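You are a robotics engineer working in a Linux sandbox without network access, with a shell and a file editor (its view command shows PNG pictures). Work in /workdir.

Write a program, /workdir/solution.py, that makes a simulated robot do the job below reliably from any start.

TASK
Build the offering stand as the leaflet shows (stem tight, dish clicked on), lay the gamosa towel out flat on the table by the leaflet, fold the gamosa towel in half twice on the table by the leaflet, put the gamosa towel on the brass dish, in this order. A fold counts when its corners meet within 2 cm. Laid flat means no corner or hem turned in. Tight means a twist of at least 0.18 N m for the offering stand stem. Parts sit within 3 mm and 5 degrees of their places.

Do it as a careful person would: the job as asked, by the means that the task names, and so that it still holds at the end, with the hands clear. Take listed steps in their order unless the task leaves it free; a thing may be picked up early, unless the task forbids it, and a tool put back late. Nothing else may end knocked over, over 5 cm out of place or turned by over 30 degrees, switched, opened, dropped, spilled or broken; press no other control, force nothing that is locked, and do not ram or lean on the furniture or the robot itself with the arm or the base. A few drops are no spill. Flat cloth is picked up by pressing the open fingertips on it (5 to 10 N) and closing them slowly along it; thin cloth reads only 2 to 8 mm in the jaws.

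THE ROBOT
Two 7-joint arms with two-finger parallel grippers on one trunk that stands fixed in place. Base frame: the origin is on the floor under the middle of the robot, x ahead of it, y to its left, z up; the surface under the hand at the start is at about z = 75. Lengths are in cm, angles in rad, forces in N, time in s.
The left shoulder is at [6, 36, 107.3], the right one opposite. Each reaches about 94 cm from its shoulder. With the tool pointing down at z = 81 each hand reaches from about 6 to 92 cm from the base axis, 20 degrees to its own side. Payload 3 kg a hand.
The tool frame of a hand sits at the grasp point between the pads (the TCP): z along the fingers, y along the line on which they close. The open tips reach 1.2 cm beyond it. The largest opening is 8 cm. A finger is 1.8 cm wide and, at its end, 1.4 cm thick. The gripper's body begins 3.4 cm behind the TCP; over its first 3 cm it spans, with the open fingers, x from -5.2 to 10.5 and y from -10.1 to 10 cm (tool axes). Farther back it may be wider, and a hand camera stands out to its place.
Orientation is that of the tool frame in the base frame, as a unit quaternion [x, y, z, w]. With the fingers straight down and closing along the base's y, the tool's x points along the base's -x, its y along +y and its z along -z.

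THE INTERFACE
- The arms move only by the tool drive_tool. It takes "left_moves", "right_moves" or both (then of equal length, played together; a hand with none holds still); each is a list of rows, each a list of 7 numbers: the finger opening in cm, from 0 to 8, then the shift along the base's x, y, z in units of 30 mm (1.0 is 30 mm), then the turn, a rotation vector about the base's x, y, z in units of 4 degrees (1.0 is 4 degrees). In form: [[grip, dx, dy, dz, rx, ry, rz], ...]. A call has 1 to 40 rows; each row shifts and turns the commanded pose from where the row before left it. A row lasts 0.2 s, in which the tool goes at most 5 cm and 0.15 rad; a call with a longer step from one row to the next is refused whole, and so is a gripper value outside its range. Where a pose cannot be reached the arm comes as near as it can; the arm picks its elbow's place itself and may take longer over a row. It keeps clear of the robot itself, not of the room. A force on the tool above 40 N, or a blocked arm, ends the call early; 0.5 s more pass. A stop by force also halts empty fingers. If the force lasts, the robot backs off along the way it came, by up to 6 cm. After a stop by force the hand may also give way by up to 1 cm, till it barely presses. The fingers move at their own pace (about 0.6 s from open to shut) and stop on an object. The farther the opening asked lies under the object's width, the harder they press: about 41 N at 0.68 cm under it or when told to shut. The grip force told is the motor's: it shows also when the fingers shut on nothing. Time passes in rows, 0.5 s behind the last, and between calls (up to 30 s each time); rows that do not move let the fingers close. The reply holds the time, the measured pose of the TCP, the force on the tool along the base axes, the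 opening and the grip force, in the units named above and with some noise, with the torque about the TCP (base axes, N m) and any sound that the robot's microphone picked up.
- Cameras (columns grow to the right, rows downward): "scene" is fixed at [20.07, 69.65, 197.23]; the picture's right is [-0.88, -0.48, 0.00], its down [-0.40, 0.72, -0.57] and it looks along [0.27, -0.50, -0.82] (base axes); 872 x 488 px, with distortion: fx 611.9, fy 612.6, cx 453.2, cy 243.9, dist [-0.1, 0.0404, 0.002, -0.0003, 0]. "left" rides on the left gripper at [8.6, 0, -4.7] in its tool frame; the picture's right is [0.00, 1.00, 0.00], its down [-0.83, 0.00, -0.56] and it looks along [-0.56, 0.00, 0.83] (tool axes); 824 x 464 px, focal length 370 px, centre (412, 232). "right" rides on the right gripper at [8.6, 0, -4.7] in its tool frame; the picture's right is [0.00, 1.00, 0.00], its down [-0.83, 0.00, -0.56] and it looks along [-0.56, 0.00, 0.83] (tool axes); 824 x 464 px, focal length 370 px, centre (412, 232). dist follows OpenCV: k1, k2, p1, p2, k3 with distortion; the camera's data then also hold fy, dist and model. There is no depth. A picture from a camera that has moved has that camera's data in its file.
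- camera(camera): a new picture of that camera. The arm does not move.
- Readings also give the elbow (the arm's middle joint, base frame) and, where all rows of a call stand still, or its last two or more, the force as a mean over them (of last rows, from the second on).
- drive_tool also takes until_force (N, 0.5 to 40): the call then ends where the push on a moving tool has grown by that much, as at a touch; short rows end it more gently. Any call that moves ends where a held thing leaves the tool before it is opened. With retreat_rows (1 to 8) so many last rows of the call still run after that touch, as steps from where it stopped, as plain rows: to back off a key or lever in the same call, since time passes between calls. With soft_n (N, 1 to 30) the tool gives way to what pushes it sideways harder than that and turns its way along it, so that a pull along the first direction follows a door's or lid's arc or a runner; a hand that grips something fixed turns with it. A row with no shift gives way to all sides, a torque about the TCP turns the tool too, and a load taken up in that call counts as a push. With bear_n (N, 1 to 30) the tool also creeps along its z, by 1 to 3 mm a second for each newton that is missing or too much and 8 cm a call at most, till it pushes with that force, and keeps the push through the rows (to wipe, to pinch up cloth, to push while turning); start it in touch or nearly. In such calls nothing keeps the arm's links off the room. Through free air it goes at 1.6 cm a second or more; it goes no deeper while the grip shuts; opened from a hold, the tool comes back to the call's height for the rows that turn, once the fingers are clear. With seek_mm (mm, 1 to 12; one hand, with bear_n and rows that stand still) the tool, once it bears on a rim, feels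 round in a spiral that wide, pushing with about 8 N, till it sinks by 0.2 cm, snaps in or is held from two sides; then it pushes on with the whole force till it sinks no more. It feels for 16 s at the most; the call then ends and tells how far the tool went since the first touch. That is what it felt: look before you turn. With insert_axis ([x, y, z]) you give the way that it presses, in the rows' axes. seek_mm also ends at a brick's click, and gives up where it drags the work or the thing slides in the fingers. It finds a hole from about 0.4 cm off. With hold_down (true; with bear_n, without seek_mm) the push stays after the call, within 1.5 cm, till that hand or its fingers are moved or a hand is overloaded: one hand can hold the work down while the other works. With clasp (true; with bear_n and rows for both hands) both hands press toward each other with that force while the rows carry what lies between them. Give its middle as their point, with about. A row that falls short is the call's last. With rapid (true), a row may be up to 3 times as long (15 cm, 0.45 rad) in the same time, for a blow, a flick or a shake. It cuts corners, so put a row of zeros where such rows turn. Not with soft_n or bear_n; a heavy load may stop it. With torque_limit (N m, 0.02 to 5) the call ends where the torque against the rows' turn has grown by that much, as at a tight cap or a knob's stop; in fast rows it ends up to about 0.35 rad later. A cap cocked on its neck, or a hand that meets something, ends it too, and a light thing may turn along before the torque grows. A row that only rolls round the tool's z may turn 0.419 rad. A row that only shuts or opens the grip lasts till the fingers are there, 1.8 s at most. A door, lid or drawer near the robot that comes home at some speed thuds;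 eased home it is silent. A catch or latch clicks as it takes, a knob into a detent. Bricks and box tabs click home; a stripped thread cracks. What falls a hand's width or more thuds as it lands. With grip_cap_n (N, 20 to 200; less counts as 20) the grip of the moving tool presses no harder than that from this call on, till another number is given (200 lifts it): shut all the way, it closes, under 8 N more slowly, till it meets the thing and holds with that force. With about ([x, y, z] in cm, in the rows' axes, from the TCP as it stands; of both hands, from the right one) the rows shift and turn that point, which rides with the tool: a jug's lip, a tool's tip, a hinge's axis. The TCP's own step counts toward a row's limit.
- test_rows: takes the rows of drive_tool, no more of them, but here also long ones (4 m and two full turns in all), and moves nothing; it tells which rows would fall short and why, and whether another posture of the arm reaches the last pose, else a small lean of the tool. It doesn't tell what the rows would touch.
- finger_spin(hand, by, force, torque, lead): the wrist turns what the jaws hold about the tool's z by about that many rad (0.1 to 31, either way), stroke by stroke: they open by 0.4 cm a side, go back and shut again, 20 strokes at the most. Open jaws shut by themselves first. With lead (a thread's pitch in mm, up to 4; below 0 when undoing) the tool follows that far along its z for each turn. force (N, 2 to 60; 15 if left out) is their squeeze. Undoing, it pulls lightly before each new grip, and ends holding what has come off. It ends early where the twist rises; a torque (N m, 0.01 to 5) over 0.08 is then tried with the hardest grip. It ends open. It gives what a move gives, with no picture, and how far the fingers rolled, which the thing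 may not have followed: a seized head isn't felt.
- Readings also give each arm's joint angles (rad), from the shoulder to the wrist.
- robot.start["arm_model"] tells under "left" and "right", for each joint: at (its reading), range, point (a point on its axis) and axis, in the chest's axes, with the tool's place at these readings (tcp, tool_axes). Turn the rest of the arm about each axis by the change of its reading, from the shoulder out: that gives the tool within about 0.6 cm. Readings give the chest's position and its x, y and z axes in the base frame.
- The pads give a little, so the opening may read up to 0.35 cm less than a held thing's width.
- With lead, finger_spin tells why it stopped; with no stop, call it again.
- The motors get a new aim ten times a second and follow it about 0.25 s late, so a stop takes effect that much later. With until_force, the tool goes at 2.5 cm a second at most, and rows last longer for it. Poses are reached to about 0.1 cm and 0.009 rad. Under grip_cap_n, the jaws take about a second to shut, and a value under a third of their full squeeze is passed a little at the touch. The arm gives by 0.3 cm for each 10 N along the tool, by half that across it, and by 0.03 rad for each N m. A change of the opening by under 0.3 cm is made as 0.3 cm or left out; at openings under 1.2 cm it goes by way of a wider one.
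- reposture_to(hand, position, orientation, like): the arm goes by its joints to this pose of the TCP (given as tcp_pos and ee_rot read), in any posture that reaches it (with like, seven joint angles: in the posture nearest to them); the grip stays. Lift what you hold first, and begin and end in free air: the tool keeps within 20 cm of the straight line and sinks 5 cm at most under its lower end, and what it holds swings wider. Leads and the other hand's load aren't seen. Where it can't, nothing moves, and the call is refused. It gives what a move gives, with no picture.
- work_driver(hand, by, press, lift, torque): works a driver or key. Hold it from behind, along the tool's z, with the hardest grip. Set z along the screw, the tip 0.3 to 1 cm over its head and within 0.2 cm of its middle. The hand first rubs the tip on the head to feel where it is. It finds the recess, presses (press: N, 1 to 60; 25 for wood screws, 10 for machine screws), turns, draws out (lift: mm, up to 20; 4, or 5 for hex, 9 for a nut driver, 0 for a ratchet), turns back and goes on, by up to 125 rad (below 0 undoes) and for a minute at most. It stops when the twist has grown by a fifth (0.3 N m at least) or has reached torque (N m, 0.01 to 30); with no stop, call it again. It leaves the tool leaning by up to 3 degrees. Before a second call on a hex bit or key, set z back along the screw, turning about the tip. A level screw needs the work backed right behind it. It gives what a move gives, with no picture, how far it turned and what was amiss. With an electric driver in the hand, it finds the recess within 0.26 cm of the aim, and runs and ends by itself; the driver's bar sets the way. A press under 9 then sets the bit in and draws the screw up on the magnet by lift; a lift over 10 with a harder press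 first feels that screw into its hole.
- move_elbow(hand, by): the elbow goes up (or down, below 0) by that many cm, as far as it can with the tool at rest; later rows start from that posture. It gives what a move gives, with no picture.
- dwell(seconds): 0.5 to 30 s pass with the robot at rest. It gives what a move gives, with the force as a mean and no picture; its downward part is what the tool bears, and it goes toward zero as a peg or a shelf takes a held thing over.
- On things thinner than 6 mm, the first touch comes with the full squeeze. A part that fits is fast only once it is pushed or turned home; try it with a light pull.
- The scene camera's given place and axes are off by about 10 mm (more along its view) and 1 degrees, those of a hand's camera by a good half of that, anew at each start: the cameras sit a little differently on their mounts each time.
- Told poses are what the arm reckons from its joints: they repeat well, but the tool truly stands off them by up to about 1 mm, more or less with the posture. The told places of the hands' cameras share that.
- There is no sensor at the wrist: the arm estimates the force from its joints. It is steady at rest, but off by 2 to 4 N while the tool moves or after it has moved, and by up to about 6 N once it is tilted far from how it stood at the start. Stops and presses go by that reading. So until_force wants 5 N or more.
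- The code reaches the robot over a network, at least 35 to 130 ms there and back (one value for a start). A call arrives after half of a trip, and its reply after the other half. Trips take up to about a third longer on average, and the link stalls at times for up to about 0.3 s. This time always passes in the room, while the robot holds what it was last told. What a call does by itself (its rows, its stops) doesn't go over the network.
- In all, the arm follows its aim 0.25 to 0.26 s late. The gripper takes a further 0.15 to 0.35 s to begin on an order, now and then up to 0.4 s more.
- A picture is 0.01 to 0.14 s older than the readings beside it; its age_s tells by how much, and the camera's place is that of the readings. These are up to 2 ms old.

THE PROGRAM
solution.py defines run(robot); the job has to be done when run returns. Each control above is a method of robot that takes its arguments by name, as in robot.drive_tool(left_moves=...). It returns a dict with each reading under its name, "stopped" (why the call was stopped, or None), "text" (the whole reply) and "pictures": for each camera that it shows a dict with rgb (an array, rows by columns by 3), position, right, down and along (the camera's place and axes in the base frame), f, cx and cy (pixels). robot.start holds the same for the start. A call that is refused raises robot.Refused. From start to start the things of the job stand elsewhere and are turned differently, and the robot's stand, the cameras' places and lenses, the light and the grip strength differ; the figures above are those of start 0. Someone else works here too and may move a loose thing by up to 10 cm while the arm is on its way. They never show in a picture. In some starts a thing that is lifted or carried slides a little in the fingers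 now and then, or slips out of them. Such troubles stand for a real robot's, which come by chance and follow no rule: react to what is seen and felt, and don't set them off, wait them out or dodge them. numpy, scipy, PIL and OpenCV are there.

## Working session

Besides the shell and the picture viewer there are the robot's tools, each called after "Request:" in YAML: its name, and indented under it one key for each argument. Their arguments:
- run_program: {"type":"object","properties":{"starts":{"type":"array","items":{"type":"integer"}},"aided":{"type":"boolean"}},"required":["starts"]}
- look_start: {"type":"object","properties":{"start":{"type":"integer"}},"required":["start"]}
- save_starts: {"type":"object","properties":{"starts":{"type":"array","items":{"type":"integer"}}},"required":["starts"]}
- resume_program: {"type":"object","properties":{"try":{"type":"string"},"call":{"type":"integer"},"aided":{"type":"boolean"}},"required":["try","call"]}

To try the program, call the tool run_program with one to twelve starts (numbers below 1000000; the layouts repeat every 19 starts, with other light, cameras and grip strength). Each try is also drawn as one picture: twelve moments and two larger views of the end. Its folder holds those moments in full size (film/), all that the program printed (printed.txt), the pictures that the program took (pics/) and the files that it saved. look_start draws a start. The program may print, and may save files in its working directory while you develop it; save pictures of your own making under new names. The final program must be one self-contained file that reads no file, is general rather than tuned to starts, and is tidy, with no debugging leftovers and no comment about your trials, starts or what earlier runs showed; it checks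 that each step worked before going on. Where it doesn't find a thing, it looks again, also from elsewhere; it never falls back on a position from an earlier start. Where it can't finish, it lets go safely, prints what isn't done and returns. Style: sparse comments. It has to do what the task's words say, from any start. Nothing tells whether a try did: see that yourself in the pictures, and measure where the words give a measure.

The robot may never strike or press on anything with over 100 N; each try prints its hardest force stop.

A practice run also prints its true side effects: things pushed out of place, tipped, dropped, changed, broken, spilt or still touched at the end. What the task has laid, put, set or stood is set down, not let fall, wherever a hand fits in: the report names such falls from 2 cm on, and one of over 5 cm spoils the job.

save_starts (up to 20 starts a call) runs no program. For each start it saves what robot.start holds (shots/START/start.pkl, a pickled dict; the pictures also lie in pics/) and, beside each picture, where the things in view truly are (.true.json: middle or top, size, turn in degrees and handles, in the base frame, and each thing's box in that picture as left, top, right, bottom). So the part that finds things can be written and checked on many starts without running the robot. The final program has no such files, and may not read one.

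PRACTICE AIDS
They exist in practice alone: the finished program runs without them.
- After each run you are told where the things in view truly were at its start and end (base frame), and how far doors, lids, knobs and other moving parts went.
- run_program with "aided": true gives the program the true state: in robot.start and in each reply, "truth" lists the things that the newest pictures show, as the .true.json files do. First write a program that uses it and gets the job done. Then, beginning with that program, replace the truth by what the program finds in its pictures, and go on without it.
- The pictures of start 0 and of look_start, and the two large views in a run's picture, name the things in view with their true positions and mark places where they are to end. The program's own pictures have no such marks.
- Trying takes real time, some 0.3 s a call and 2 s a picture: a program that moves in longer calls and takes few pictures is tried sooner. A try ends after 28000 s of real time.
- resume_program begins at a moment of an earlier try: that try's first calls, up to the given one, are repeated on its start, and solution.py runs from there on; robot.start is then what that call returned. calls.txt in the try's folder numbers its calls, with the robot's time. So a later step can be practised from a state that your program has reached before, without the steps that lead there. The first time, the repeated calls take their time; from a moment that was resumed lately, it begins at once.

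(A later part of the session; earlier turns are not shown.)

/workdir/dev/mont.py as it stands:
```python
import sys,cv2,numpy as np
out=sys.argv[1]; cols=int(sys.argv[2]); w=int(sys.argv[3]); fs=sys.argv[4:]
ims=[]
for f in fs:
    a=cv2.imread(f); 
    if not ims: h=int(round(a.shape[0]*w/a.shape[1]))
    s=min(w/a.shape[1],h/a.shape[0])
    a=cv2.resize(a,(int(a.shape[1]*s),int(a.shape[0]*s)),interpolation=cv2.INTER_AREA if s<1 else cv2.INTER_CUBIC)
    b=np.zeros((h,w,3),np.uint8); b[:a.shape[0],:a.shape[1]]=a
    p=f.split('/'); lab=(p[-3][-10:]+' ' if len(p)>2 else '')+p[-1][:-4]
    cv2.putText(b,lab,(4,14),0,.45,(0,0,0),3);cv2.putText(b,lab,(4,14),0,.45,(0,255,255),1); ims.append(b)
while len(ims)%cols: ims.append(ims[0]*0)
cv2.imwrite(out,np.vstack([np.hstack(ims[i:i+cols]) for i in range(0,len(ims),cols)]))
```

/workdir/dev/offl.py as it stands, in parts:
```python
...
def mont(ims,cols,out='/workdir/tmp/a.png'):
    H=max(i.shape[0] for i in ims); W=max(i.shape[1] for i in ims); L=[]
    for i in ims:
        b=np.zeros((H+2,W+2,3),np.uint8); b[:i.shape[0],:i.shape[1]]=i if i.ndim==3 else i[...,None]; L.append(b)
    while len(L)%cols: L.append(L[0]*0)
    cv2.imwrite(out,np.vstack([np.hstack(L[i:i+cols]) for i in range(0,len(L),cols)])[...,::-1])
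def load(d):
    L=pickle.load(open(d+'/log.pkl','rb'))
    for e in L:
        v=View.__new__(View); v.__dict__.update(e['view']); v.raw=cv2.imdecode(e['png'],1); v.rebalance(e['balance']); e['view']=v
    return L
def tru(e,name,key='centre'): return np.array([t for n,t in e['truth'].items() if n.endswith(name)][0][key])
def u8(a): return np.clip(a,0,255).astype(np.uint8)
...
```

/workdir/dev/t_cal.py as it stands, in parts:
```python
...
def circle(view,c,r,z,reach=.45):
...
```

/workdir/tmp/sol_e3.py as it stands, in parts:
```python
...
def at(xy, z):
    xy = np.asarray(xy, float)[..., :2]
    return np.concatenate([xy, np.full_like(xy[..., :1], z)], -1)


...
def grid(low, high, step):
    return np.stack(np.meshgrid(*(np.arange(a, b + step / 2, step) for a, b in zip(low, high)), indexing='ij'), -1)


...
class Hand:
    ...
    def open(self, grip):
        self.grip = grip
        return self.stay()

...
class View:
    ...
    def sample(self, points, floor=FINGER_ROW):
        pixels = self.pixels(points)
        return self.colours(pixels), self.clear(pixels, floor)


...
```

Request:
run_program:
  starts: [114,115,116,119,121,123,125,127]
  aided: true

```text
start 114: the program ran to its end; ended at 406 s after 270 calls; force stops 1, the hardest at 40 N; side effects: none; picture: runs/113_start114/film.png
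truly, at the start (base frame, cm): offering stand foot middle [77.1, -29.2, 80.3], turned -91.0 degrees; petal ring middle [59.9, -17.0, 75.6], turned -21.0 degrees; silver collar middle [61.4, -27.8, 76.0], turned -9.0 degrees; offering stand stem middle [60.2, -37.5, 77.4], turned -160.0 degrees; brass dish middle [74.0, -4.0, 76.7], turned -90.0 degrees; gamosa towel middle [67.5, 26.8, 76.9], its own corners [[61.2, 30.7, 76.1], [61.1, 17.8, 78.3], [70.0, 12.1, 76.1], [73.4, 31.9, 75.1]], 28% lying open; table by the leaflet top [74.5, 0.0, 75.0], turned -90.0 degrees; brass dish top [74.0, -4.0, 76.5], turned -90.0 degrees
truly, at the end (base frame, cm): offering stand foot middle [77.7, -28.2, 80.3], turned -99.0 degrees; brass dish middle [77.7, -28.2, 91.8], turned -89.0 degrees; gamosa towel middle [73.0, 27.1, 76.4], its own corners [[76.8, 11.2, 76.8], [70.6, 39.4, 75.1], [65.5, 27.2, 75.8], [64.0, 14.8, 75.1]], 34% lying open; table by the leaflet top [74.5, 0.0, 75.0], turned -90.0 degrees; brass dish top [77.7, -28.2, 91.5], turned -89.0 degrees; offering stand leaflet middle [100.0, 0.0, 88.3], turned -90.0 degrees
STATE 181 {'dish': [25.7, -28.09]} 29 <18.2,11.9R0.6> <18.0,12.6R0.5 9.5,17.4L0.4> p0.24 <> p0.48 
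 W212 36 turn_out 24.5,11.1,76.7 18.6,39.4,75.1 12.9,38.9,96.0 11.2,15.0,75.1 0.31 96.0  <11.4,15.1L0.9> <11.5,15.1L0.9 14.7,23.1R0.3> 
  !call 219 a pose was out of reach [('r', [14.4, 16.3, 76.5], 4.4)] ['right hand out of reach, approached as far as the arm can: row 11 (row 11: the arm is stretched; short by 0.6 cm and 0.0 rad)']
Could not lay the towel flat: a pose was out of reach.

 W222 38 drop_off 24.8,11.2,76.8 18.6,39.4,75.1 13.5,27.2,75.8 12.1,14.9,75.1 0.34 82.1  
  !call 237 a pose was out of reach [('r', [14.4, 16.4, 88.5], 7.0)] ['right hand out of reach, approached as far as the arm can: row 4 (row 4: the arm would meet the other arm; short by 3.8 cm and 0.0 rad)']
Starting over with the towel: a pose was out of reach.

  !call 252 a pose was out of reach [('r', [14.4, 16.4, 88.4], 7.0)] ['right hand out of reach, approached as far as the arm can: row 1 (row 1: the arm would meet the other arm; short by 3.9 cm and 0.0 rad)']
Not done: a pose was out of reach, and what follows it.

  !call 255 the arm met something [('l', [15.0, 32.1, 85.3], 8.0)] []

  !call 270 a pose was out of reach [('r', [14.3, 16.5, 93.0], 8.0)] ['right hand out of reach, approached as far as the arm can: row 2 (row 2: the arm would meet the other arm; short by 3.3 cm and 0.0 rad)']

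start 115: the program ran to its end; ended at 515 s after 306 calls; force stops 0; side effects: xo towel is still touched; picture: runs/113_start115/film.png
truly, at the start (base frame, cm): offering stand foot middle [70.2, -34.2, 80.3], turned -90.0 degrees; petal ring middle [55.2, -24.2, 75.6], turned 9.0 degrees; silver collar middle [54.6, -32.8, 76.0], turned -16.0 degrees; offering stand stem middle [54.5, -42.1, 77.4], turned -167.0 degrees; brass dish middle [69.0, -9.0, 76.7], turned -90.0 degrees; gamosa towel middle [62.5, 21.8, 76.9], its own corners [[56.3, 25.7, 76.1], [56.1, 12.8, 78.3], [65.0, 7.0, 76.1], [68.4, 26.8, 75.1]], 28% lying open; table by the leaflet top [69.5, -5.0, 75.0], turned -90.0 degrees; brass dish top [69.0, -9.0, 76.5], turned -90.0 degrees
truly, at the end (base frame, cm): offering stand foot middle [71.5, -33.3, 80.3], turned -97.0 degrees; petal ring middle [71.6, -33.3, 82.0], turned 3.0 degrees; silver collar middle [71.6, -33.2, 83.6], turned -23.0 degrees; offering stand stem middle [71.5, -33.3, 87.9], turned -144.0 degrees; brass dish middle [71.5, -33.3, 91.8], turned -118.0 degrees; gamosa towel middle [63.3, 13.2, 75.3], its own corners [[76.4, -7.9, 75.1], [74.9, 33.8, 75.1], [49.6, 32.3, 78.1], [49.6, -6.7, 75.1]], 95% lying open; table by the leaflet top [69.5, -5.0, 75.0], turned -90.0 degrees; brass dish top [71.5, -33.3, 91.5], turned -118.0 degrees; offering stand leaflet middle [95.0, -5.0, 88.3], turned -90.0 degrees
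STATE 176 {'dish': [24.05, -28.64]} 27 <17.6,11.7R0.7> <17.6,12.2R0.5 8.8,17.1L0.4> p0.26 <> p0.46 
 W205 34 turn_out 25.1,4.9,75.3 17.7,39.0,75.1 11.7,37.9,95.2 10.9,14.3,75.1 0.31 95.2  <11.0,14.1L0.9> <11.0,14.2L0.9> p0.20 
 W251 41 lay 28.0,-2.8,75.1 22.7,36.7,75.1 2.8,39.0,75.7 3.2,-1.2,75.1 0.9 76.8  <27.9,-2.6R0.9 3.0,39.5R0.9 3.1,-1.4L0.9> <3.2,39.1R0.9 2.5,30.3L0.3> p0.26 <2.5,-0.6L0.9 2.2,7.8R0.3> p0.44 
 W290 48 lay 29.5,-3.7,75.1 28.9,37.7,75.1 2.4,37.8,75.6 2.8,-3.7,75.1 1.0 75.6  <29.4,-3.8R1.0 29.1,38.1L1.0 2.6,38.2R0.9 2.9,-3.6L0.9> <2.8,38.0R0.9 2.2,29.6L0.3> p0.26 <2.2,-2.3L0.9 1.8,6.5R0.3> CAP

start 116: the program ran to its end; ended at 531 s after 304 calls; force stops 0; side effects: xo towel is still touched; picture: runs/113_start116/film.png
truly, at the start (base frame, cm): offering stand foot middle [65.0, -30.5, 80.3], turned -90.0 degrees; petal ring middle [48.4, -17.5, 75.6], turned 8.0 degrees; silver collar middle [50.0, -28.1, 76.0], turned 5.0 degrees; offering stand stem middle [49.0, -37.4, 77.4], turned -170.0 degrees; brass dish middle [64.0, -4.0, 76.7], turned -90.0 degrees; gamosa towel middle [57.5, 26.8, 76.9], its own corners [[51.3, 30.7, 76.1], [51.1, 17.8, 78.3], [60.0, 12.0, 76.1], [63.4, 31.8, 75.1]], 28% lying open; table by the leaflet top [64.5, 0.0, 75.0], turned -90.0 degrees; brass dish top [64.0, -4.0, 76.5], turned -90.0 degrees
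truly, at the end (base frame, cm): offering stand foot middle [64.6, -30.2, 80.3], turned -91.0 degrees; brass dish middle [64.6, -30.2, 91.7], turned -134.0 degrees; gamosa towel middle [59.2, 14.9, 75.2], its own corners [[73.1, 5.0, 75.3], [71.9, 5.6, 75.2], [45.5, 5.2, 75.1], [46.4, 4.7, 75.5]], 52% lying open; table by the leaflet top [64.5, 0.0, 75.0], turned -90.0 degrees; brass dish top [64.6, -30.2, 91.5], turned -134.0 degrees; offering stand leaflet middle [90.0, 0.0, 88.3], turned -90.0 degrees
STATE 187 {'dish': [22.12, -30.16]} 30 <17.5,12.0R0.9> <17.5,12.4R0.5 8.9,17.3L0.4> p0.23 <19.6,3.5R1.0> p0.34 
 W216 36 turn_out 25.6,4.5,75.7 19.1,37.7,75.1 12.2,39.2,95.1 13.0,15.3,75.1 0.3 95.1  <13.2,15.2L0.9 25.6,5.0R0.6> <13.2,15.3L0.8 14.3,23.6R0.3> p0.00 <13.3,15.3L0.9 14.4,23.2R0.3> p0.21 
 W271 44 lay 28.1,-4.5,75.1 30.2,36.5,75.1 4.2,38.9,75.6 1.7,-2.4,75.1 0.99 75.6  <30.3,36.7L1.0 1.8,-2.3L1.0 27.9,-4.5R1.0 4.1,39.3R0.9> p0.21/0.25 
 W297 49 fold_across 30.6,5.0,75.3 29.4,5.6,75.2 3.0,5.2,75.1 3.9,4.7,75.5 0.52 76.7  PAIRS 1.1 1.3 out30.2,5.0 top30.1,5.0 chk0.3 out2.9,4.9 top3.9,4.9 chk1.0 CAP

start 119: the program ran to its end; ended at 527 s after 293 calls; force stops 0; side effects: xo towel is still touched; picture: runs/113_start119/film.png
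truly, at the start (base frame, cm): offering stand foot middle [61.0, -39.9, 80.3], turned -91.0 degrees; petal ring middle [43.5, -27.0, 75.6], turned 20.0 degrees; silver collar middle [43.2, -37.3, 76.0], turned -3.0 degrees; offering stand stem middle [45.6, -47.0, 77.5], turned -105.0 degrees; brass dish middle [59.0, -14.0, 76.7], turned -90.0 degrees; gamosa towel middle [52.5, 16.8, 76.9], its own corners [[46.2, 20.7, 76.1], [46.1, 7.8, 78.3], [55.0, 2.1, 76.1], [58.4, 21.9, 75.1]], 28% lying open; table by the leaflet top [59.5, -10.0, 75.0], turned -90.0 degrees; brass dish top [59.0, -14.0, 76.5], turned -90.0 degrees
truly, at the end (base frame, cm): brass dish middle [61.0, -39.1, 91.8], turned -123.0 degrees; gamosa towel middle [69.8, 8.5, 89.6], its own corners [[68.1, -11.8, 76.5], [68.8, 27.0, 80.4], [65.4, 27.0, 100.2], [66.6, -11.4, 101.5]], 19% lying open; table by the leaflet top [59.5, -10.0, 75.0], turned -90.0 degrees; offering stand leaflet middle [85.0, -10.0, 88.3], turned -90.0 degrees
STATE 188 {'dish': [23.54, -29.52]} 32 <17.4,11.5R0.9> <17.6,11.9R0.5 9.1,16.8L0.4> p0.25 <20.1,3.4R0.9> p0.24 
 W216 38 turn_out 26.0,4.1,75.1 16.6,38.8,75.1 12.0,37.7,94.7 12.1,17.1,76.9 0.31 95.1  <11.7,17.3L0.8 26.1,4.0R0.7> <12.1,16.8L0.7 15.5,25.0R0.3> p0.27 
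 W266 45 lay 28.7,-4.7,75.1 26.2,33.8,75.1 3.0,37.6,75.6 2.2,-3.8,75.7 1.0 75.7  <3.0,37.8R1.0 28.8,-4.8R0.9 2.1,-4.2L0.9> <3.2,37.6R0.8 2.4,29.3L0.3> p0.28 <1.9,-2.3L0.8 1.5,5.9R0.3> p0.21 CAP

start 121: the program ran to its end; ended at 536 s after 298 calls; force stops 2, the hardest at 40 N; side effects: none; picture: runs/113_start121/film.png
truly, at the start (base frame, cm): offering stand foot middle [54.1, -35.2, 80.3], turned -89.0 degrees; petal ring middle [42.4, -23.0, 75.6], turned 6.0 degrees; silver collar middle [40.3, -33.6, 76.0], turned 2.0 degrees; offering stand stem middle [36.5, -42.3, 77.4], turned -161.0 degrees; brass dish middle [54.0, -9.0, 76.7], turned -90.0 degrees; gamosa towel middle [47.5, 21.8, 76.9], its own corners [[41.3, 25.7, 76.1], [41.1, 12.8, 78.3], [50.0, 7.0, 76.1], [53.4, 26.8, 75.1]], 28% lying open; table by the leaflet top [54.5, -5.0, 75.0], turned -90.0 degrees; brass dish top [54.0, -9.0, 76.5], turned -90.0 degrees; offering stand leaflet middle [80.0, -5.0, 88.3], turned -90.0 degrees
truly, at the end (base frame, cm): offering stand foot middle [53.9, -36.1, 80.3], turned -99.0 degrees; petal ring middle [53.9, -36.1, 82.0], turned 11.0 degrees; silver collar middle [53.9, -36.1, 83.6], turned -8.0 degrees; offering stand stem middle [53.9, -36.1, 87.9], turned -145.0 degrees; brass dish middle [53.9, -36.1, 91.8], turned -123.0 degrees; gamosa towel middle [52.6, 21.2, 76.0], its own corners [[57.1, -1.3, 76.5], [51.4, 31.1, 75.1], [44.5, 23.2, 75.1], [47.6, 11.9, 77.7]], 31% lying open; table by the leaflet top [54.5, -5.0, 75.0], turned -90.0 degrees; brass dish top [53.9, -36.1, 91.5], turned -123.0 degrees; offering stand leaflet middle [80.0, -5.0, 88.3], turned -90.0 degrees

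  !call 36 the arm met something [('r', [22.0, -30.4, 82.7], 5.15)] []
Could not put the petal ring on the rod: the arm met something.

  !call 38 the arm met something [('r', [19.2, -28.4, 87.0], 5.15)] []
Could not put the petal ring on the rod: the arm met something.
STATE 231 {'dish': [21.59, -30.92]} 35 <17.3,11.8R0.9> <17.8,12.5R0.5 9.2,17.3L0.4> p0.31 <22.1,4.9R0.9> p0.29 
 W261 42 turn_out 24.7,4.1,75.1 18.6,36.7,75.1 12.0,40.3,94.0 13.9,17.8,77.6 0.29 95.1  <> p0.38 
 W275 45 turn_out 22.8,3.6,76.3 18.8,36.3,75.1 12.0,40.3,94.0 14.2,17.4,77.7 0.29 95.1  <> p0.43 
 W290 49 turn_out 24.4,3.6,76.5 18.9,36.1,75.1 12.0,40.4,94.0 15.1,16.9,77.7 0.28 95.0  <> Could not lay the towel flat: no second corner showed.

 W295 50 drop_off 24.6,3.7,76.5 18.9,36.1,75.1 12.0,28.2,75.1 15.1,16.9,77.7 0.31 80.1  CAP

start 123: the program ran to its end; ended at 258 s after 170 calls; force stops 5, the hardest at 41 N; side effects: none; picture: runs/113_start123/film.png
truly, at the start (base frame, cm): offering stand foot middle [50.0, -35.5, 80.3], turned -90.0 degrees; petal ring middle [35.0, -22.3, 75.6], turned 8.0 degrees; silver collar middle [35.6, -31.8, 76.0], turned -3.0 degrees; offering stand stem middle [31.3, -43.0, 77.4], turned -171.0 degrees; brass dish middle [49.0, -9.0, 76.7], turned -90.0 degrees; gamosa towel middle [42.5, 21.8, 76.9], its own corners [[36.3, 25.7, 76.1], [36.1, 12.8, 78.3], [45.0, 7.0, 76.1], [48.4, 26.8, 75.1]], 28% lying open; table by the leaflet top [49.5, -5.0, 75.0], turned -90.0 degrees; brass dish top [49.0, -9.0, 76.5], turned -90.0 degrees; offering stand leaflet middle [75.0, -5.0, 88.3], turned -90.0 degrees
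truly, at the end (base frame, cm): offering stand foot middle [40.5, -40.4, 80.3], turned -98.0 degrees; petal ring middle [40.4, -40.3, 82.0], turned 2.0 degrees; silver collar middle [40.5, -40.3, 83.6], turned -11.0 degrees; offering stand stem middle [40.5, -40.4, 87.9], turned -126.0 degrees; brass dish middle [49.0, -9.0, 76.7], turned -90.0 degrees; gamosa towel middle [42.5, 21.8, 76.9], its own corners [[36.3, 25.7, 76.1], [36.1, 12.8, 78.3], [45.0, 7.0, 76.1], [48.4, 26.8, 75.1]], 28% lying open; table by the leaflet top [49.5, -5.0, 75.0], turned -90.0 degrees; brass dish top [49.0, -9.0, 76.5], turned -90.0 degrees

  !call 156 the arm met something [('r', [22.6, -31.8, 90.6], 5.28)] []
Could not screw the stem tight: the arm met something.

  !call 158 the arm met something [('r', [18.0, -33.5, 90.5], 5.28)] []
Could not screw the stem tight: the arm met something.

  !call 160 the arm met something [('r', [15.5, -34.4, 90.4], 5.28)] []
Could not screw the stem tight: the arm met something.

  !call 162 the arm met something [('r', [14.0, -34.9, 90.4], 5.28)] []
Could not screw the stem tight: the arm met something.

  !call 164 the arm met something [('r', [13.0, -35.5, 89.8], 5.28)] []
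Could not screw the stem tight: the arm met something.
Not done: screw the stem tight, and what follows it.

start 125: the program ran to its end; ended at 132 s after 88 calls; force stops 0; side effects: none; picture: runs/113_start125/film.png
truly, at the start (base frame, cm): offering stand foot middle [48.1, -34.0, 80.3], turned -132.0 degrees; petal ring middle [44.9, -13.0, 75.6], turned -67.0 degrees; silver collar middle [35.5, -19.0, 76.0], turned -58.0 degrees; offering stand stem middle [29.0, -25.5, 77.4], turned 154.0 degrees; brass dish middle [63.6, -12.7, 76.7], turned -135.0 degrees; gamosa towel middle [80.8, 13.6, 76.9], its own corners [[79.1, 20.8, 76.1], [70.0, 11.8, 78.3], [72.1, 1.5, 76.1], [88.5, 13.1, 75.1]], 28% lying open; table by the leaflet top [66.8, -10.3, 75.0], turned -135.0 degrees; brass dish top [63.6, -12.7, 76.5], turned -135.0 degrees; offering stand leaflet middle [84.8, -28.3, 88.3], turned -135.0 degrees
truly, at the end (base frame, cm): offering stand foot middle [48.1, -34.0, 80.3], turned -132.0 degrees; petal ring middle [48.1, -34.1, 82.0], turned -67.0 degrees; silver collar middle [48.2, -34.1, 83.6], turned -58.0 degrees; offering stand stem middle [41.3, -16.8, 77.4], turned -177.0 degrees; brass dish middle [63.6, -12.7, 76.7], turned -135.0 degrees; gamosa towel middle [80.8, 13.6, 76.9], its own corners [[79.1, 20.8, 76.1], [70.0, 11.8, 78.3], [72.1, 1.5, 76.1], [88.5, 13.1, 75.1]], 28% lying open; table by the leaflet top [66.8, -10.3, 75.0], turned -135.0 degrees; brass dish top [63.6, -12.7, 76.5], turned -135.0 degrees

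  !call 74 the arm met something [('r', [6.2, -20.4, 84.3], 5.29)] []
Could not put the stem on the rod: the arm met something.

  !call 76 the arm met something [('r', [6.2, -20.2, 84.3], 5.29)] []
Could not put the stem on the rod: the arm met something.

  !call 78 the arm met something [('r', [6.2, -20.1, 84.4], 5.29)] []
Could not put the stem on the rod: the arm met something.

  !call 80 the arm met something [('r', [6.2, -20.2, 84.4], 5.29)] []
Could not put the stem on the rod: the arm met something.

  !call 82 the arm met something [('r', [6.1, -20.0, 83.4], 5.29)] []
Could not put the stem on the rod: the arm met something.
Not done: put the stem on the rod, and what follows it.

start 127: the program ran to its end; ended at 561 s after 354 calls; force stops 0; side effects: none; picture: runs/113_start127/film.png
truly, at the start (base frame, cm): offering stand foot middle [61.3, -19.3, 80.3], turned -89.0 degrees; petal ring middle [42.3, -7.1, 75.6], turned 2.0 degrees; silver collar middle [42.7, -18.5, 76.0], turned -10.0 degrees; offering stand stem middle [44.0, -27.7, 77.4], turned -175.0 degrees; brass dish middle [59.0, 6.0, 76.7], turned -90.0 degrees; gamosa towel middle [52.5, 36.8, 76.9], its own corners [[46.2, 40.7, 76.1], [46.1, 27.8, 78.3], [54.9, 22.1, 76.1], [58.3, 41.9, 75.1]], 28% lying open; table by the leaflet top [59.5, 10.0, 75.0], turned -90.0 degrees; brass dish top [59.0, 6.0, 76.5], turned -90.0 degrees; offering stand leaflet middle [85.0, 10.0, 88.3], turned -90.0 degrees
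truly, at the end (base frame, cm): offering stand foot middle [62.4, -19.1, 80.3], turned -94.0 degrees; brass dish middle [62.4, -19.1, 91.8], turned -127.0 degrees; gamosa towel middle [57.8, 36.0, 76.0], its own corners [[63.0, 14.7, 75.9], [56.4, 46.5, 75.1], [48.3, 37.4, 75.1], [54.1, 23.5, 75.1]], 30% lying open; table by the leaflet top [59.5, 10.0, 75.0], turned -90.0 degrees; brass dish top [62.4, -19.1, 91.5], turned -127.0 degrees
Could not put the stem on the rod: the stem has moved.

  !call 209 it slipped out of the fingers [('r', [6.4, -3.9, 88.7], 0.0)] []
Could not click the dish on: it slipped out of the fingers.

  !call 242 it slipped out of the fingers [('r', [9.6, -3.6, 102.9], 0.0)] []
Could not click the dish on: it slipped out of the fingers.
STATE 288 {'dish': [24.82, -28.89]} 34 <17.4,12.2R0.9> <17.7,12.4R0.5 8.9,17.6L0.4> p0.29 <12.2,3.8R0.9> p0.29 
 W315 41 turn_out 26.5,3.9,75.7 19.3,36.1,75.1 12.1,39.9,94.1 12.7,15.9,78.3 0.29 94.8  <> p0.34 
 W330 45 turn_out 25.6,4.9,75.9 18.8,36.9,75.1 12.1,39.9,94.1 15.2,15.3,77.8 0.26 94.8  <> p0.35 
 W345 49 turn_out 25.4,4.3,75.8 18.9,36.5,75.1 12.1,39.9,94.1 16.6,13.4,75.1 0.26 94.8  <25.4,4.7R0.8> Could not lay the towel flat: no second corner showed.

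 W350 50 drop_off 25.5,4.7,75.9 18.9,36.5,75.1 10.8,27.4,75.1 16.6,13.5,75.1 0.3 79.4  CAP
```

```bash
cd /workdir/runs; sed -n 28,42p 113_start121/calls.txt; sed -n 148,160p 113_start123/calls.txt; sed -n 66,78p 113_start125/calls.txt; ls 113_start121 113_start121/film 113_start121/pics | head -60; cat ../dev/offl.py ../dev/t_v.py ../dev/t_z.py
```

```text
28 30.0 s drive_tool
29 31.7 s drive_tool
30 32.9 s drive_tool
31 35.8 s drive_tool
32 35.9 s camera
33 36.8 s drive_tool
34 37.5 s drive_tool
35 39.1 s drive_tool
36 58.6 s drive_tool
37 59.8 s drive_tool
38 61.0 s drive_tool
39 61.8 s drive_tool
40 64.0 s drive_tool
41 66.1 s drive_tool
42 67.3 s drive_tool
148 221.3 s drive_tool
149 225.1 s drive_tool
150 226.7 s drive_tool
151 234.3 s drive_tool
152 234.3 s camera
153 235.8 s drive_tool
154 236.5 s drive_tool
155 238.2 s drive_tool
156 240.5 s drive_tool
157 242.3 s drive_tool
158 243.7 s drive_tool
159 245.4 s drive_tool
160 246.8 s drive_tool
66 82.8 s camera
67 83.6 s test_rows
68 83.6 s test_rows
69 90.6 s drive_tool
70 91.5 s drive_tool
71 93.5 s drive_tool
72 94.2 s drive_tool
73 95.9 s drive_tool
74 104.7 s drive_tool
75 106.2 s drive_tool
76 108.8 s drive_tool
77 110.4 s drive_tool
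78 112.9 s drive_tool
113_start121:
calls.txt
film
film.png
log.pkl
pics
printed.txt
solution.py

113_start121/film:
00_0s.png
01_26s.png
02_64s.png
03_89s.png
04_118s.png
05_155s.png
06_211s.png
07_274s.png
08_344s.png
09_430s.png
10_495s.png
11_536s.png

113_start121/pics:
000_left.json
000_left.png
000_right.json
000_right.png
000_scene.json
000_scene.png
002_left.json
002_left.png
003_right.json
003_right.png
005_left.json
005_left.png
006_right.json
006_right.png
009_left.json
009_left.png
010_right.json
010_right.png
012_left.json
012_left.png
013_right.json
013_right.png
016_left.json
016_left.png
017_right.json
017_right.png
022_right.json
022_right.png
025_right.json
025_right.png
028_right.json
028_right.png
037_right.json
037_right.png
058_right.json
058_right.png
import pickle,sys,time,glob,json,os
SRC='/workdir/dev/src/'
exec(''.join(open(f).read() for f in sorted(glob.glob(SRC+'[a-p]_*.py'))))
np.set_printoptions(precision=2,suppress=True,linewidth=200)
class Fake:
    start={}
def fake_rig(): return Rig(Fake())
def put(rig,h,pos,rot): rig.state={**rig.state,h+'_tcp_pos':pos,h+'_ee_rot':Rotation.from_matrix(rot).as_quat()}
def mont(ims,cols,out='/workdir/tmp/a.png'):
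    H=max(i.shape[0] for i in ims); W=max(i.shape[1] for i in ims); L=[]
    for i in ims:
        b=np.zeros((H+2,W+2,3),np.uint8); b[:i.shape[0],:i.shape[1]]=i if i.ndim==3 else i[...,None]; L.append(b)
    while len(L)%cols: L.append(L[0]*0)
    cv2.imwrite(out,np.vstack([np.hstack(L[i:i+cols]) for i in range(0,len(L),cols)])[...,::-1])
def load(d):
    L=pickle.load(open(d+'/log.pkl','rb'))
    for e in L:
        v=View.__new__(View); v.__dict__.update(e['view']); v.raw=cv2.imdecode(e['png'],1); v.rebalance(e['balance']); e['view']=v
    return L
def tru(e,name,key='centre'): return np.array([t for n,t in e['truth'].items() if n.endswith(name)][0][key])
def u8(a): return np.clip(a,0,255).astype(np.uint8)
def draw(s,views,z=75.1,corners=None,extra=()):
    c,ok=views[0].sample(at(s.points,z)); a=u8(c*(.5+.5*ok[...,None])).copy()
    cs,_=cv2.findContours(s.mask.astype(np.uint8),cv2.RETR_LIST,cv2.CHAIN_APPROX_NONE); cv2.drawContours(a,cs,-1,(0,200,0),1)
    P=lambda p: tuple(int(round(x)) for x in ((p[:2]-s.points[0,0])/s.STEP)[::-1])
    for k in (s.corners(.2) if corners is None else corners):
        cv2.line(a,P(k.tip),P(k.tip+4*k.hem),(0,0,255),1); cv2.line(a,P(k.tip),P(k.tip+3*k.end),(0,255,255),1)
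        cv2.putText(a,'%.2f%s'%(k.score,'?RL'[k.side]),P(k.tip-2*k.inward),0,.45,(255,255,0),1)
    for p in extra: cv2.circle(a,P(p),2,(255,0,255),-1)
    return a
def oldview(f):
    j=json.load(open(f.replace('.png','.json'))); j['rgb']=cv2.imread(f)[...,::-1]; rig=fake_rig(); rig.adopt_frame(np.array([42.5,0]),0)
    rig.left.balance=np.array([1,1,1.06]); return View(j,rig.left)
exec(open('offl.py').read())
import sys
L=load(sorted(glob.glob('../runs/%s_*'%sys.argv[1]))[int(os.environ.get('I',0))])
sel=[int(a) for a in sys.argv[3:]] or range(len(L))
ims=[]
for i in sel:
    e=L[i]; v=e['view']; im=u8(v.rgb).copy(); fl=e["hand"]=="right" and v.axes[2,2]>-.6
    if 'gamosa towel' in e['truth']:
        for n,p in zip('CBAD',v.pixels(tru(e,'towel','own_corners'))): cv2.putText(im,n,tuple(int(x) for x in np.clip(p,-999,2000)),0,.6,(0,0,255),2)
    if fl: im=im[::-1,::-1].copy()
    cv2.putText(im,'%d c%d %s'%(i,e['call'],e['by'][:2]),(5,20),0,.6,(255,255,0),2); ims.append(cv2.resize(im,None,fx=float(os.environ.get('S',.7)),fy=float(os.environ.get('S',.7)),interpolation=cv2.INTER_AREA))
mont(ims,int(sys.argv[2]))
exec(open('offl.py').read())
# t_z.py RUN cols idx:x0,y0,x1,y1,z ...
L=load(sorted(glob.glob('../runs/%s_*'%sys.argv[1]))[int(os.environ.get('I',0))]); ims=[]; st=float(os.environ.get('ST',.05))
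for a in sys.argv[3:]:
    i,b=a.split(':'); x0,y0,x1,y1,z=map(float,b.split(',')); e=L[int(i)]
    P=grid((x0,y0),(x1,y1),st); c,ok=e['view'].sample(at(P,z),464); im=u8(255*(c/255)**2.2).copy()
    for n,p in zip('CBAD',tru(e,'towel','own_corners')):
        q=tuple(int(v) for v in ((p[:2]-(x0,y0))/st)[::-1]); cv2.circle(im,q,2,(0,0,255),-1); cv2.putText(im,n,q,0,.5,(0,200,255),1)
    ims.append(im)
mont(ims,int(sys.argv[2]))
```

View /workdir/runs/113_start125/film.png

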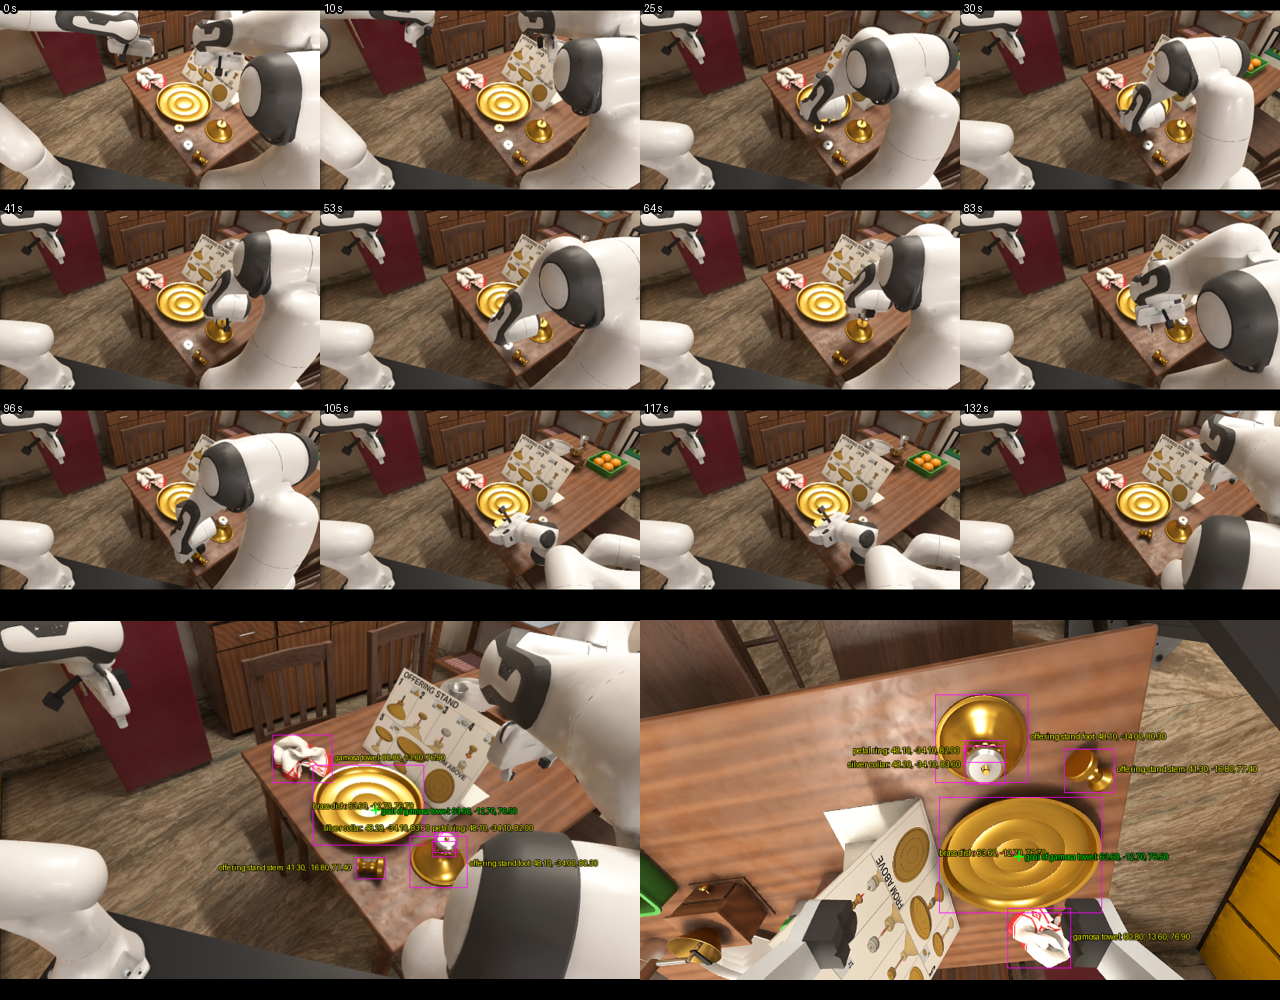

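```bash
cd /workdir/runs; ls 113_start125/film 113_start123/film 113_start127/film| tr '\n' ' '; python3 ../dev/mont.py ../tmp/a.png 2 800 113_start125/film/09_105s.png 113_start121/film/02_64s.png 113_start121/pics/028_right.png 113_start121/pics/037_right.png; cat 113_start121/pics/037_right.json | head -c 600
```

```text
113_start123/film: 00_0s.png 01_17s.png 02_29s.png 03_65s.png 04_82s.png 05_101s.png 06_113s.png 07_136s.png 08_161s.png 09_190s.png 10_217s.png 11_258s.png  113_start125/film: 00_0s.png 01_10s.png 02_25s.png 03_30s.png 04_41s.png 05_53s.png 06_64s.png 07_83s.png 08_96s.png 09_105s.png 10_117s.png 11_132s.png  113_start127/film: 00_0s.png 01_26s.png 02_63s.png 03_89s.png 04_114s.png 05_147s.png 06_210s.png 07_269s.png 08_336s.png 09_422s.png 10_540s.png 11_561s.png {"position": [48.99, -42.13, 92.73], "right": [-0.7983, 0.6023, -0.001], "down": [0.4974, 0.6602, 0.5628], "along": [0.3396, 0.4488, -0.8267], "f": 370.4, "cx": 412.0, "cy": 232.0, "age_s": 0.093}
```

View /workdir/tmp/a.png

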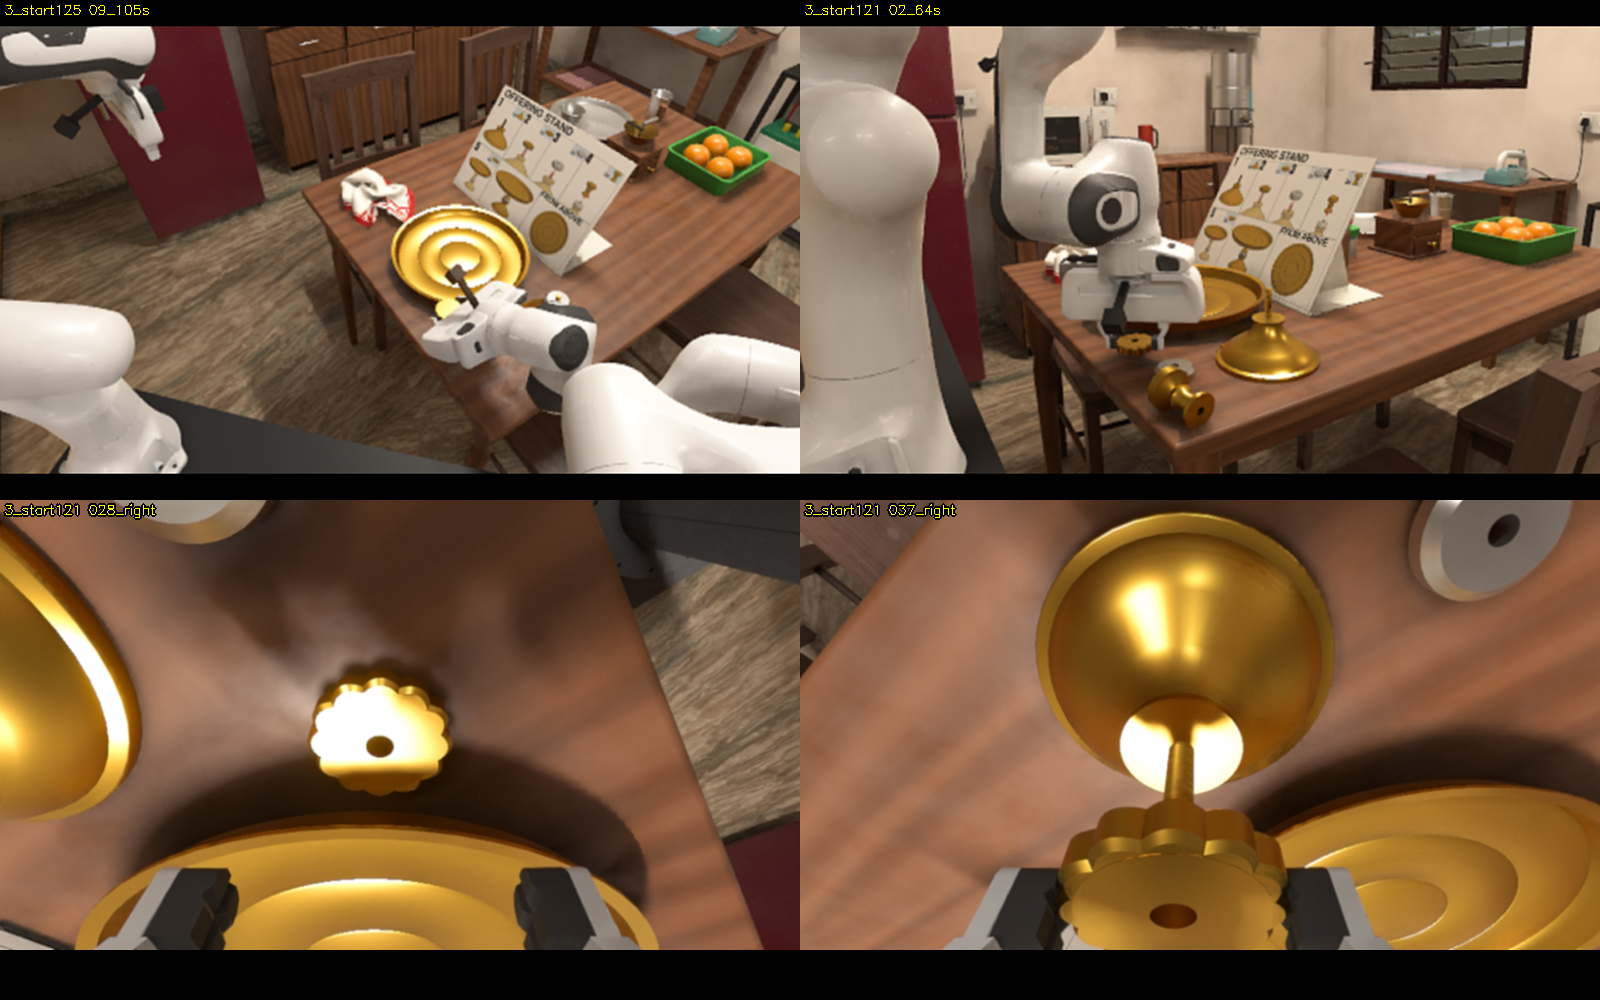

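```bash
cd /workdir/dev; cat > t_l.py <<'EOF'
exec(open('offl.py').read())
for d in sys.argv[1:]:
    L=pickle.load(open(glob.glob('../runs/%s*'%d)[0]+'/log.pkl','rb'))
    print(d,' '.join('%d:c%d:%s'%(i,e['call'],(e['by'][1] if e['by'][0] in('gaze','overhead') else e['by'][0])[:8]) for i,e in enumerate(L) if i>9))
EOF
python3 t_l.py 113_start114 113_start115 113_start116 113_start119 113_start121 113_start123 113_start127
cat > t_z.py <<'EOF'
exec(open('offl.py').read())
# t_z.py cols box RUN:idx,idx ...   (box = x0,y0,x1,y1,z)
ims=[]; st=float(os.environ.get('ST',.08)); x0,y0,x1,y1,z=map(float,sys.argv[2].split(','))
for a in sys.argv[3:]:
    r,ii=a.split(':'); L=load(glob.glob('../runs/%s*'%r.replace('/','_start'))[0])
    for i in ii.split(','):
        e=L[int(i)]
        P=grid((x0,y0),(x1,y1),st); c,ok=e['view'].sample(at(P,z),464); im=u8(255*(c/255)**1.5).copy()
        if 'gamosa towel' in e['truth'] and 'own_corners' in e['truth']['gamosa towel']:
          for n,p in zip('CBAD',tru(e,'towel','own_corners')):
            q=tuple(int(v) for v in ((p[:2]-(x0,y0))/st)[::-1]); cv2.circle(im,q,2,(0,0,255),-1); cv2.putText(im,n,q,0,.5,(0,200,255),1)
        cv2.putText(im,'%s:%s'%(r,i),(3,14),0,.5,(255,255,0),1); ims.append(im)
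mont(ims,int(sys.argv[1]))
EOF
```

```text
113_start114 10:c19:find 11:c22:find 12:c24:pick_upr 13:c32:over_rod 14:c39:find 15:c42:find 16:c44:pick_upr 17:c51:over_rod 18:c62:find 19:c79:find 20:c81:pick_upr 21:c89:over_rod 22:c96:tighten 23:c105:tighten 24:c112:tighten 25:c119:tighten 26:c126:tighten 27:c133:tighten 28:c140:tighten 29:c152:find 30:c155:find 31:c158:place_di 32:c164:dish_swi 33:c166:dish_swi 34:c173:see_dish 35:c181:see_dish 36:c184:spread 37:c186:pinch_co 38:c198:second_c 39:c214:second_c 40:c216:pinch_co
113_start115 10:c19:find 11:c22:find 12:c24:pick_upr 13:c31:over_rod 14:c38:find 15:c41:find 16:c43:pick_upr 17:c52:over_rod 18:c59:find 19:c76:find 20:c78:pick_upr 21:c84:over_rod 22:c90:tighten 23:c97:tighten 24:c106:tighten 25:c113:tighten 26:c120:tighten 27:c127:tighten 28:c134:tighten 29:c146:find 30:c149:find 31:c152:place_di 32:c159:dish_swi 33:c161:dish_swi 34:c168:see_dish 35:c176:see_dish 36:c179:spread 37:c181:pinch_co 38:c193:second_c 39:c207:second_c 40:c209:pinch_co 41:c253:spread 42:c255:pinch_co 43:c262:pinch_co 44:c292:spread 45:c294:pinch_co 46:c303:pinch_co
113_start116 10:c19:find 11:c22:find 12:c24:pick_upr 13:c31:over_rod 14:c40:find 15:c43:find 16:c45:pick_upr 17:c54:over_rod 18:c66:find 19:c83:find 20:c85:pick_upr 21:c91:over_rod 22:c96:tighten 23:c103:tighten 24:c110:tighten 25:c118:tighten 26:c127:tighten 27:c134:tighten 28:c142:tighten 29:c156:find 30:c159:find 31:c162:place_di 32:c170:dish_swi 33:c172:dish_swi 34:c179:see_dish 35:c187:see_dish 36:c190:spread 37:c192:pinch_co 38:c203:second_c 39:c218:second_c 40:c220:pinch_co 41:c228:pinch_co 42:c273:spread 43:c276:fold_acr 44:c299:take_hem
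113_start119 10:c19:find 11:c22:find 12:c24:pick_upr 13:c33:over_rod 14:c45:find 15:c48:find 16:c50:pick_upr 17:c59:over_rod 18:c69:find 19:c88:find 20:c90:pick_upr 21:c96:over_rod 22:c101:tighten 23:c108:tighten 24:c115:tighten 25:c124:tighten 26:c131:tighten 27:c138:tighten 28:c147:tighten 29:c159:find 30:c162:find 31:c165:place_di 32:c171:dish_swi 33:c173:dish_swi 34:c180:see_dish 35:c188:see_dish 36:c191:spread 37:c193:pinch_co 38:c204:second_c 39:c218:second_c 40:c220:pinch_co 41:c268:spread 42:c270:pinch_co 43:c279:pinch_co
113_start121 10:c19:find 11:c22:find 12:c24:pick_upr 13:c32:over_rod 14:c49:sweep 15:c52:sweep 16:c55:sweep 17:c58:sweep 18:c61:find 19:c64:find 20:c66:pick_upr 21:c73:over_rod 22:c85:find 23:c88:find 24:c90:pick_upr 25:c98:over_rod 26:c110:find 27:c127:find 28:c129:pick_upr 29:c137:over_rod 30:c145:tighten 31:c152:tighten 32:c159:tighten 33:c167:tighten 34:c174:tighten 35:c181:tighten 36:c188:tighten 37:c200:find 38:c203:find 39:c206:place_di 40:c214:dish_swi 41:c216:dish_swi 42:c223:see_dish 43:c231:see_dish 44:c234:spread 45:c236:pinch_co 46:c248:second_c 47:c263:second_c 48:c277:second_c 49:c292:second_c
113_start123 10:c19:find 11:c22:find 12:c24:pick_upr 13:c33:over_rod 14:c45:find 15:c48:find 16:c50:pick_upr 17:c59:over_rod 18:c71:find 19:c98:find 20:c100:pick_upr 21:c107:over_rod 22:c112:tighten 23:c119:tighten 24:c127:tighten 25:c136:tighten 26:c145:tighten 27:c152:tighten
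113_start127 10:c19:find 11:c22:find 12:c24:pick_upr 13:c33:over_rod 14:c43:find 15:c46:find 16:c48:pick_upr 17:c57:over_rod 18:c65:find 19:c84:find 20:c86:pick_upr 21:c92:sweep 22:c95:sweep 23:c98:sweep 24:c101:sweep 25:c104:find 26:c107:sweep 27:c110:sweep 28:c113:sweep 29:c116:sweep 30:c119:find 31:c121:pick_upr 32:c129:over_rod 33:c134:tighten 34:c141:tighten 35:c150:tighten 36:c157:tighten 37:c166:tighten 38:c175:tighten 39:c183:tighten 40:c196:find 41:c199:find 42:c202:place_di 43:c215:sweep 44:c218:sweep 45:c221:sweep 46:c224:sweep 47:c227:find 48:c230:find 49:c233:place_di 50:c241:dish_swi 51:c246:sweep 52:c249:sweep 53:c252:sweep 54:c255:sweep 55:c258:find 56:c261:find 57:c264:place_di 58:c271:dish_swi 59:c273:dish_swi 60:c280:see_dish 61:c288:see_dish 62:c291:spread 63:c293:pinch_co 64:c303:second_c 65:c317:second_c 66:c332:second_c 67:c347:second_c
```

```bash
cd /workdir/dev; ST=.1 python3 t_z.py 4 2,-3,34,44,75.2 113/121:46,47,48,49 113/127:64,65,66,67 113/114:38,39 113/115:38,39 113/116:38,39 113/119:38,39
```

```text
(no output)
```

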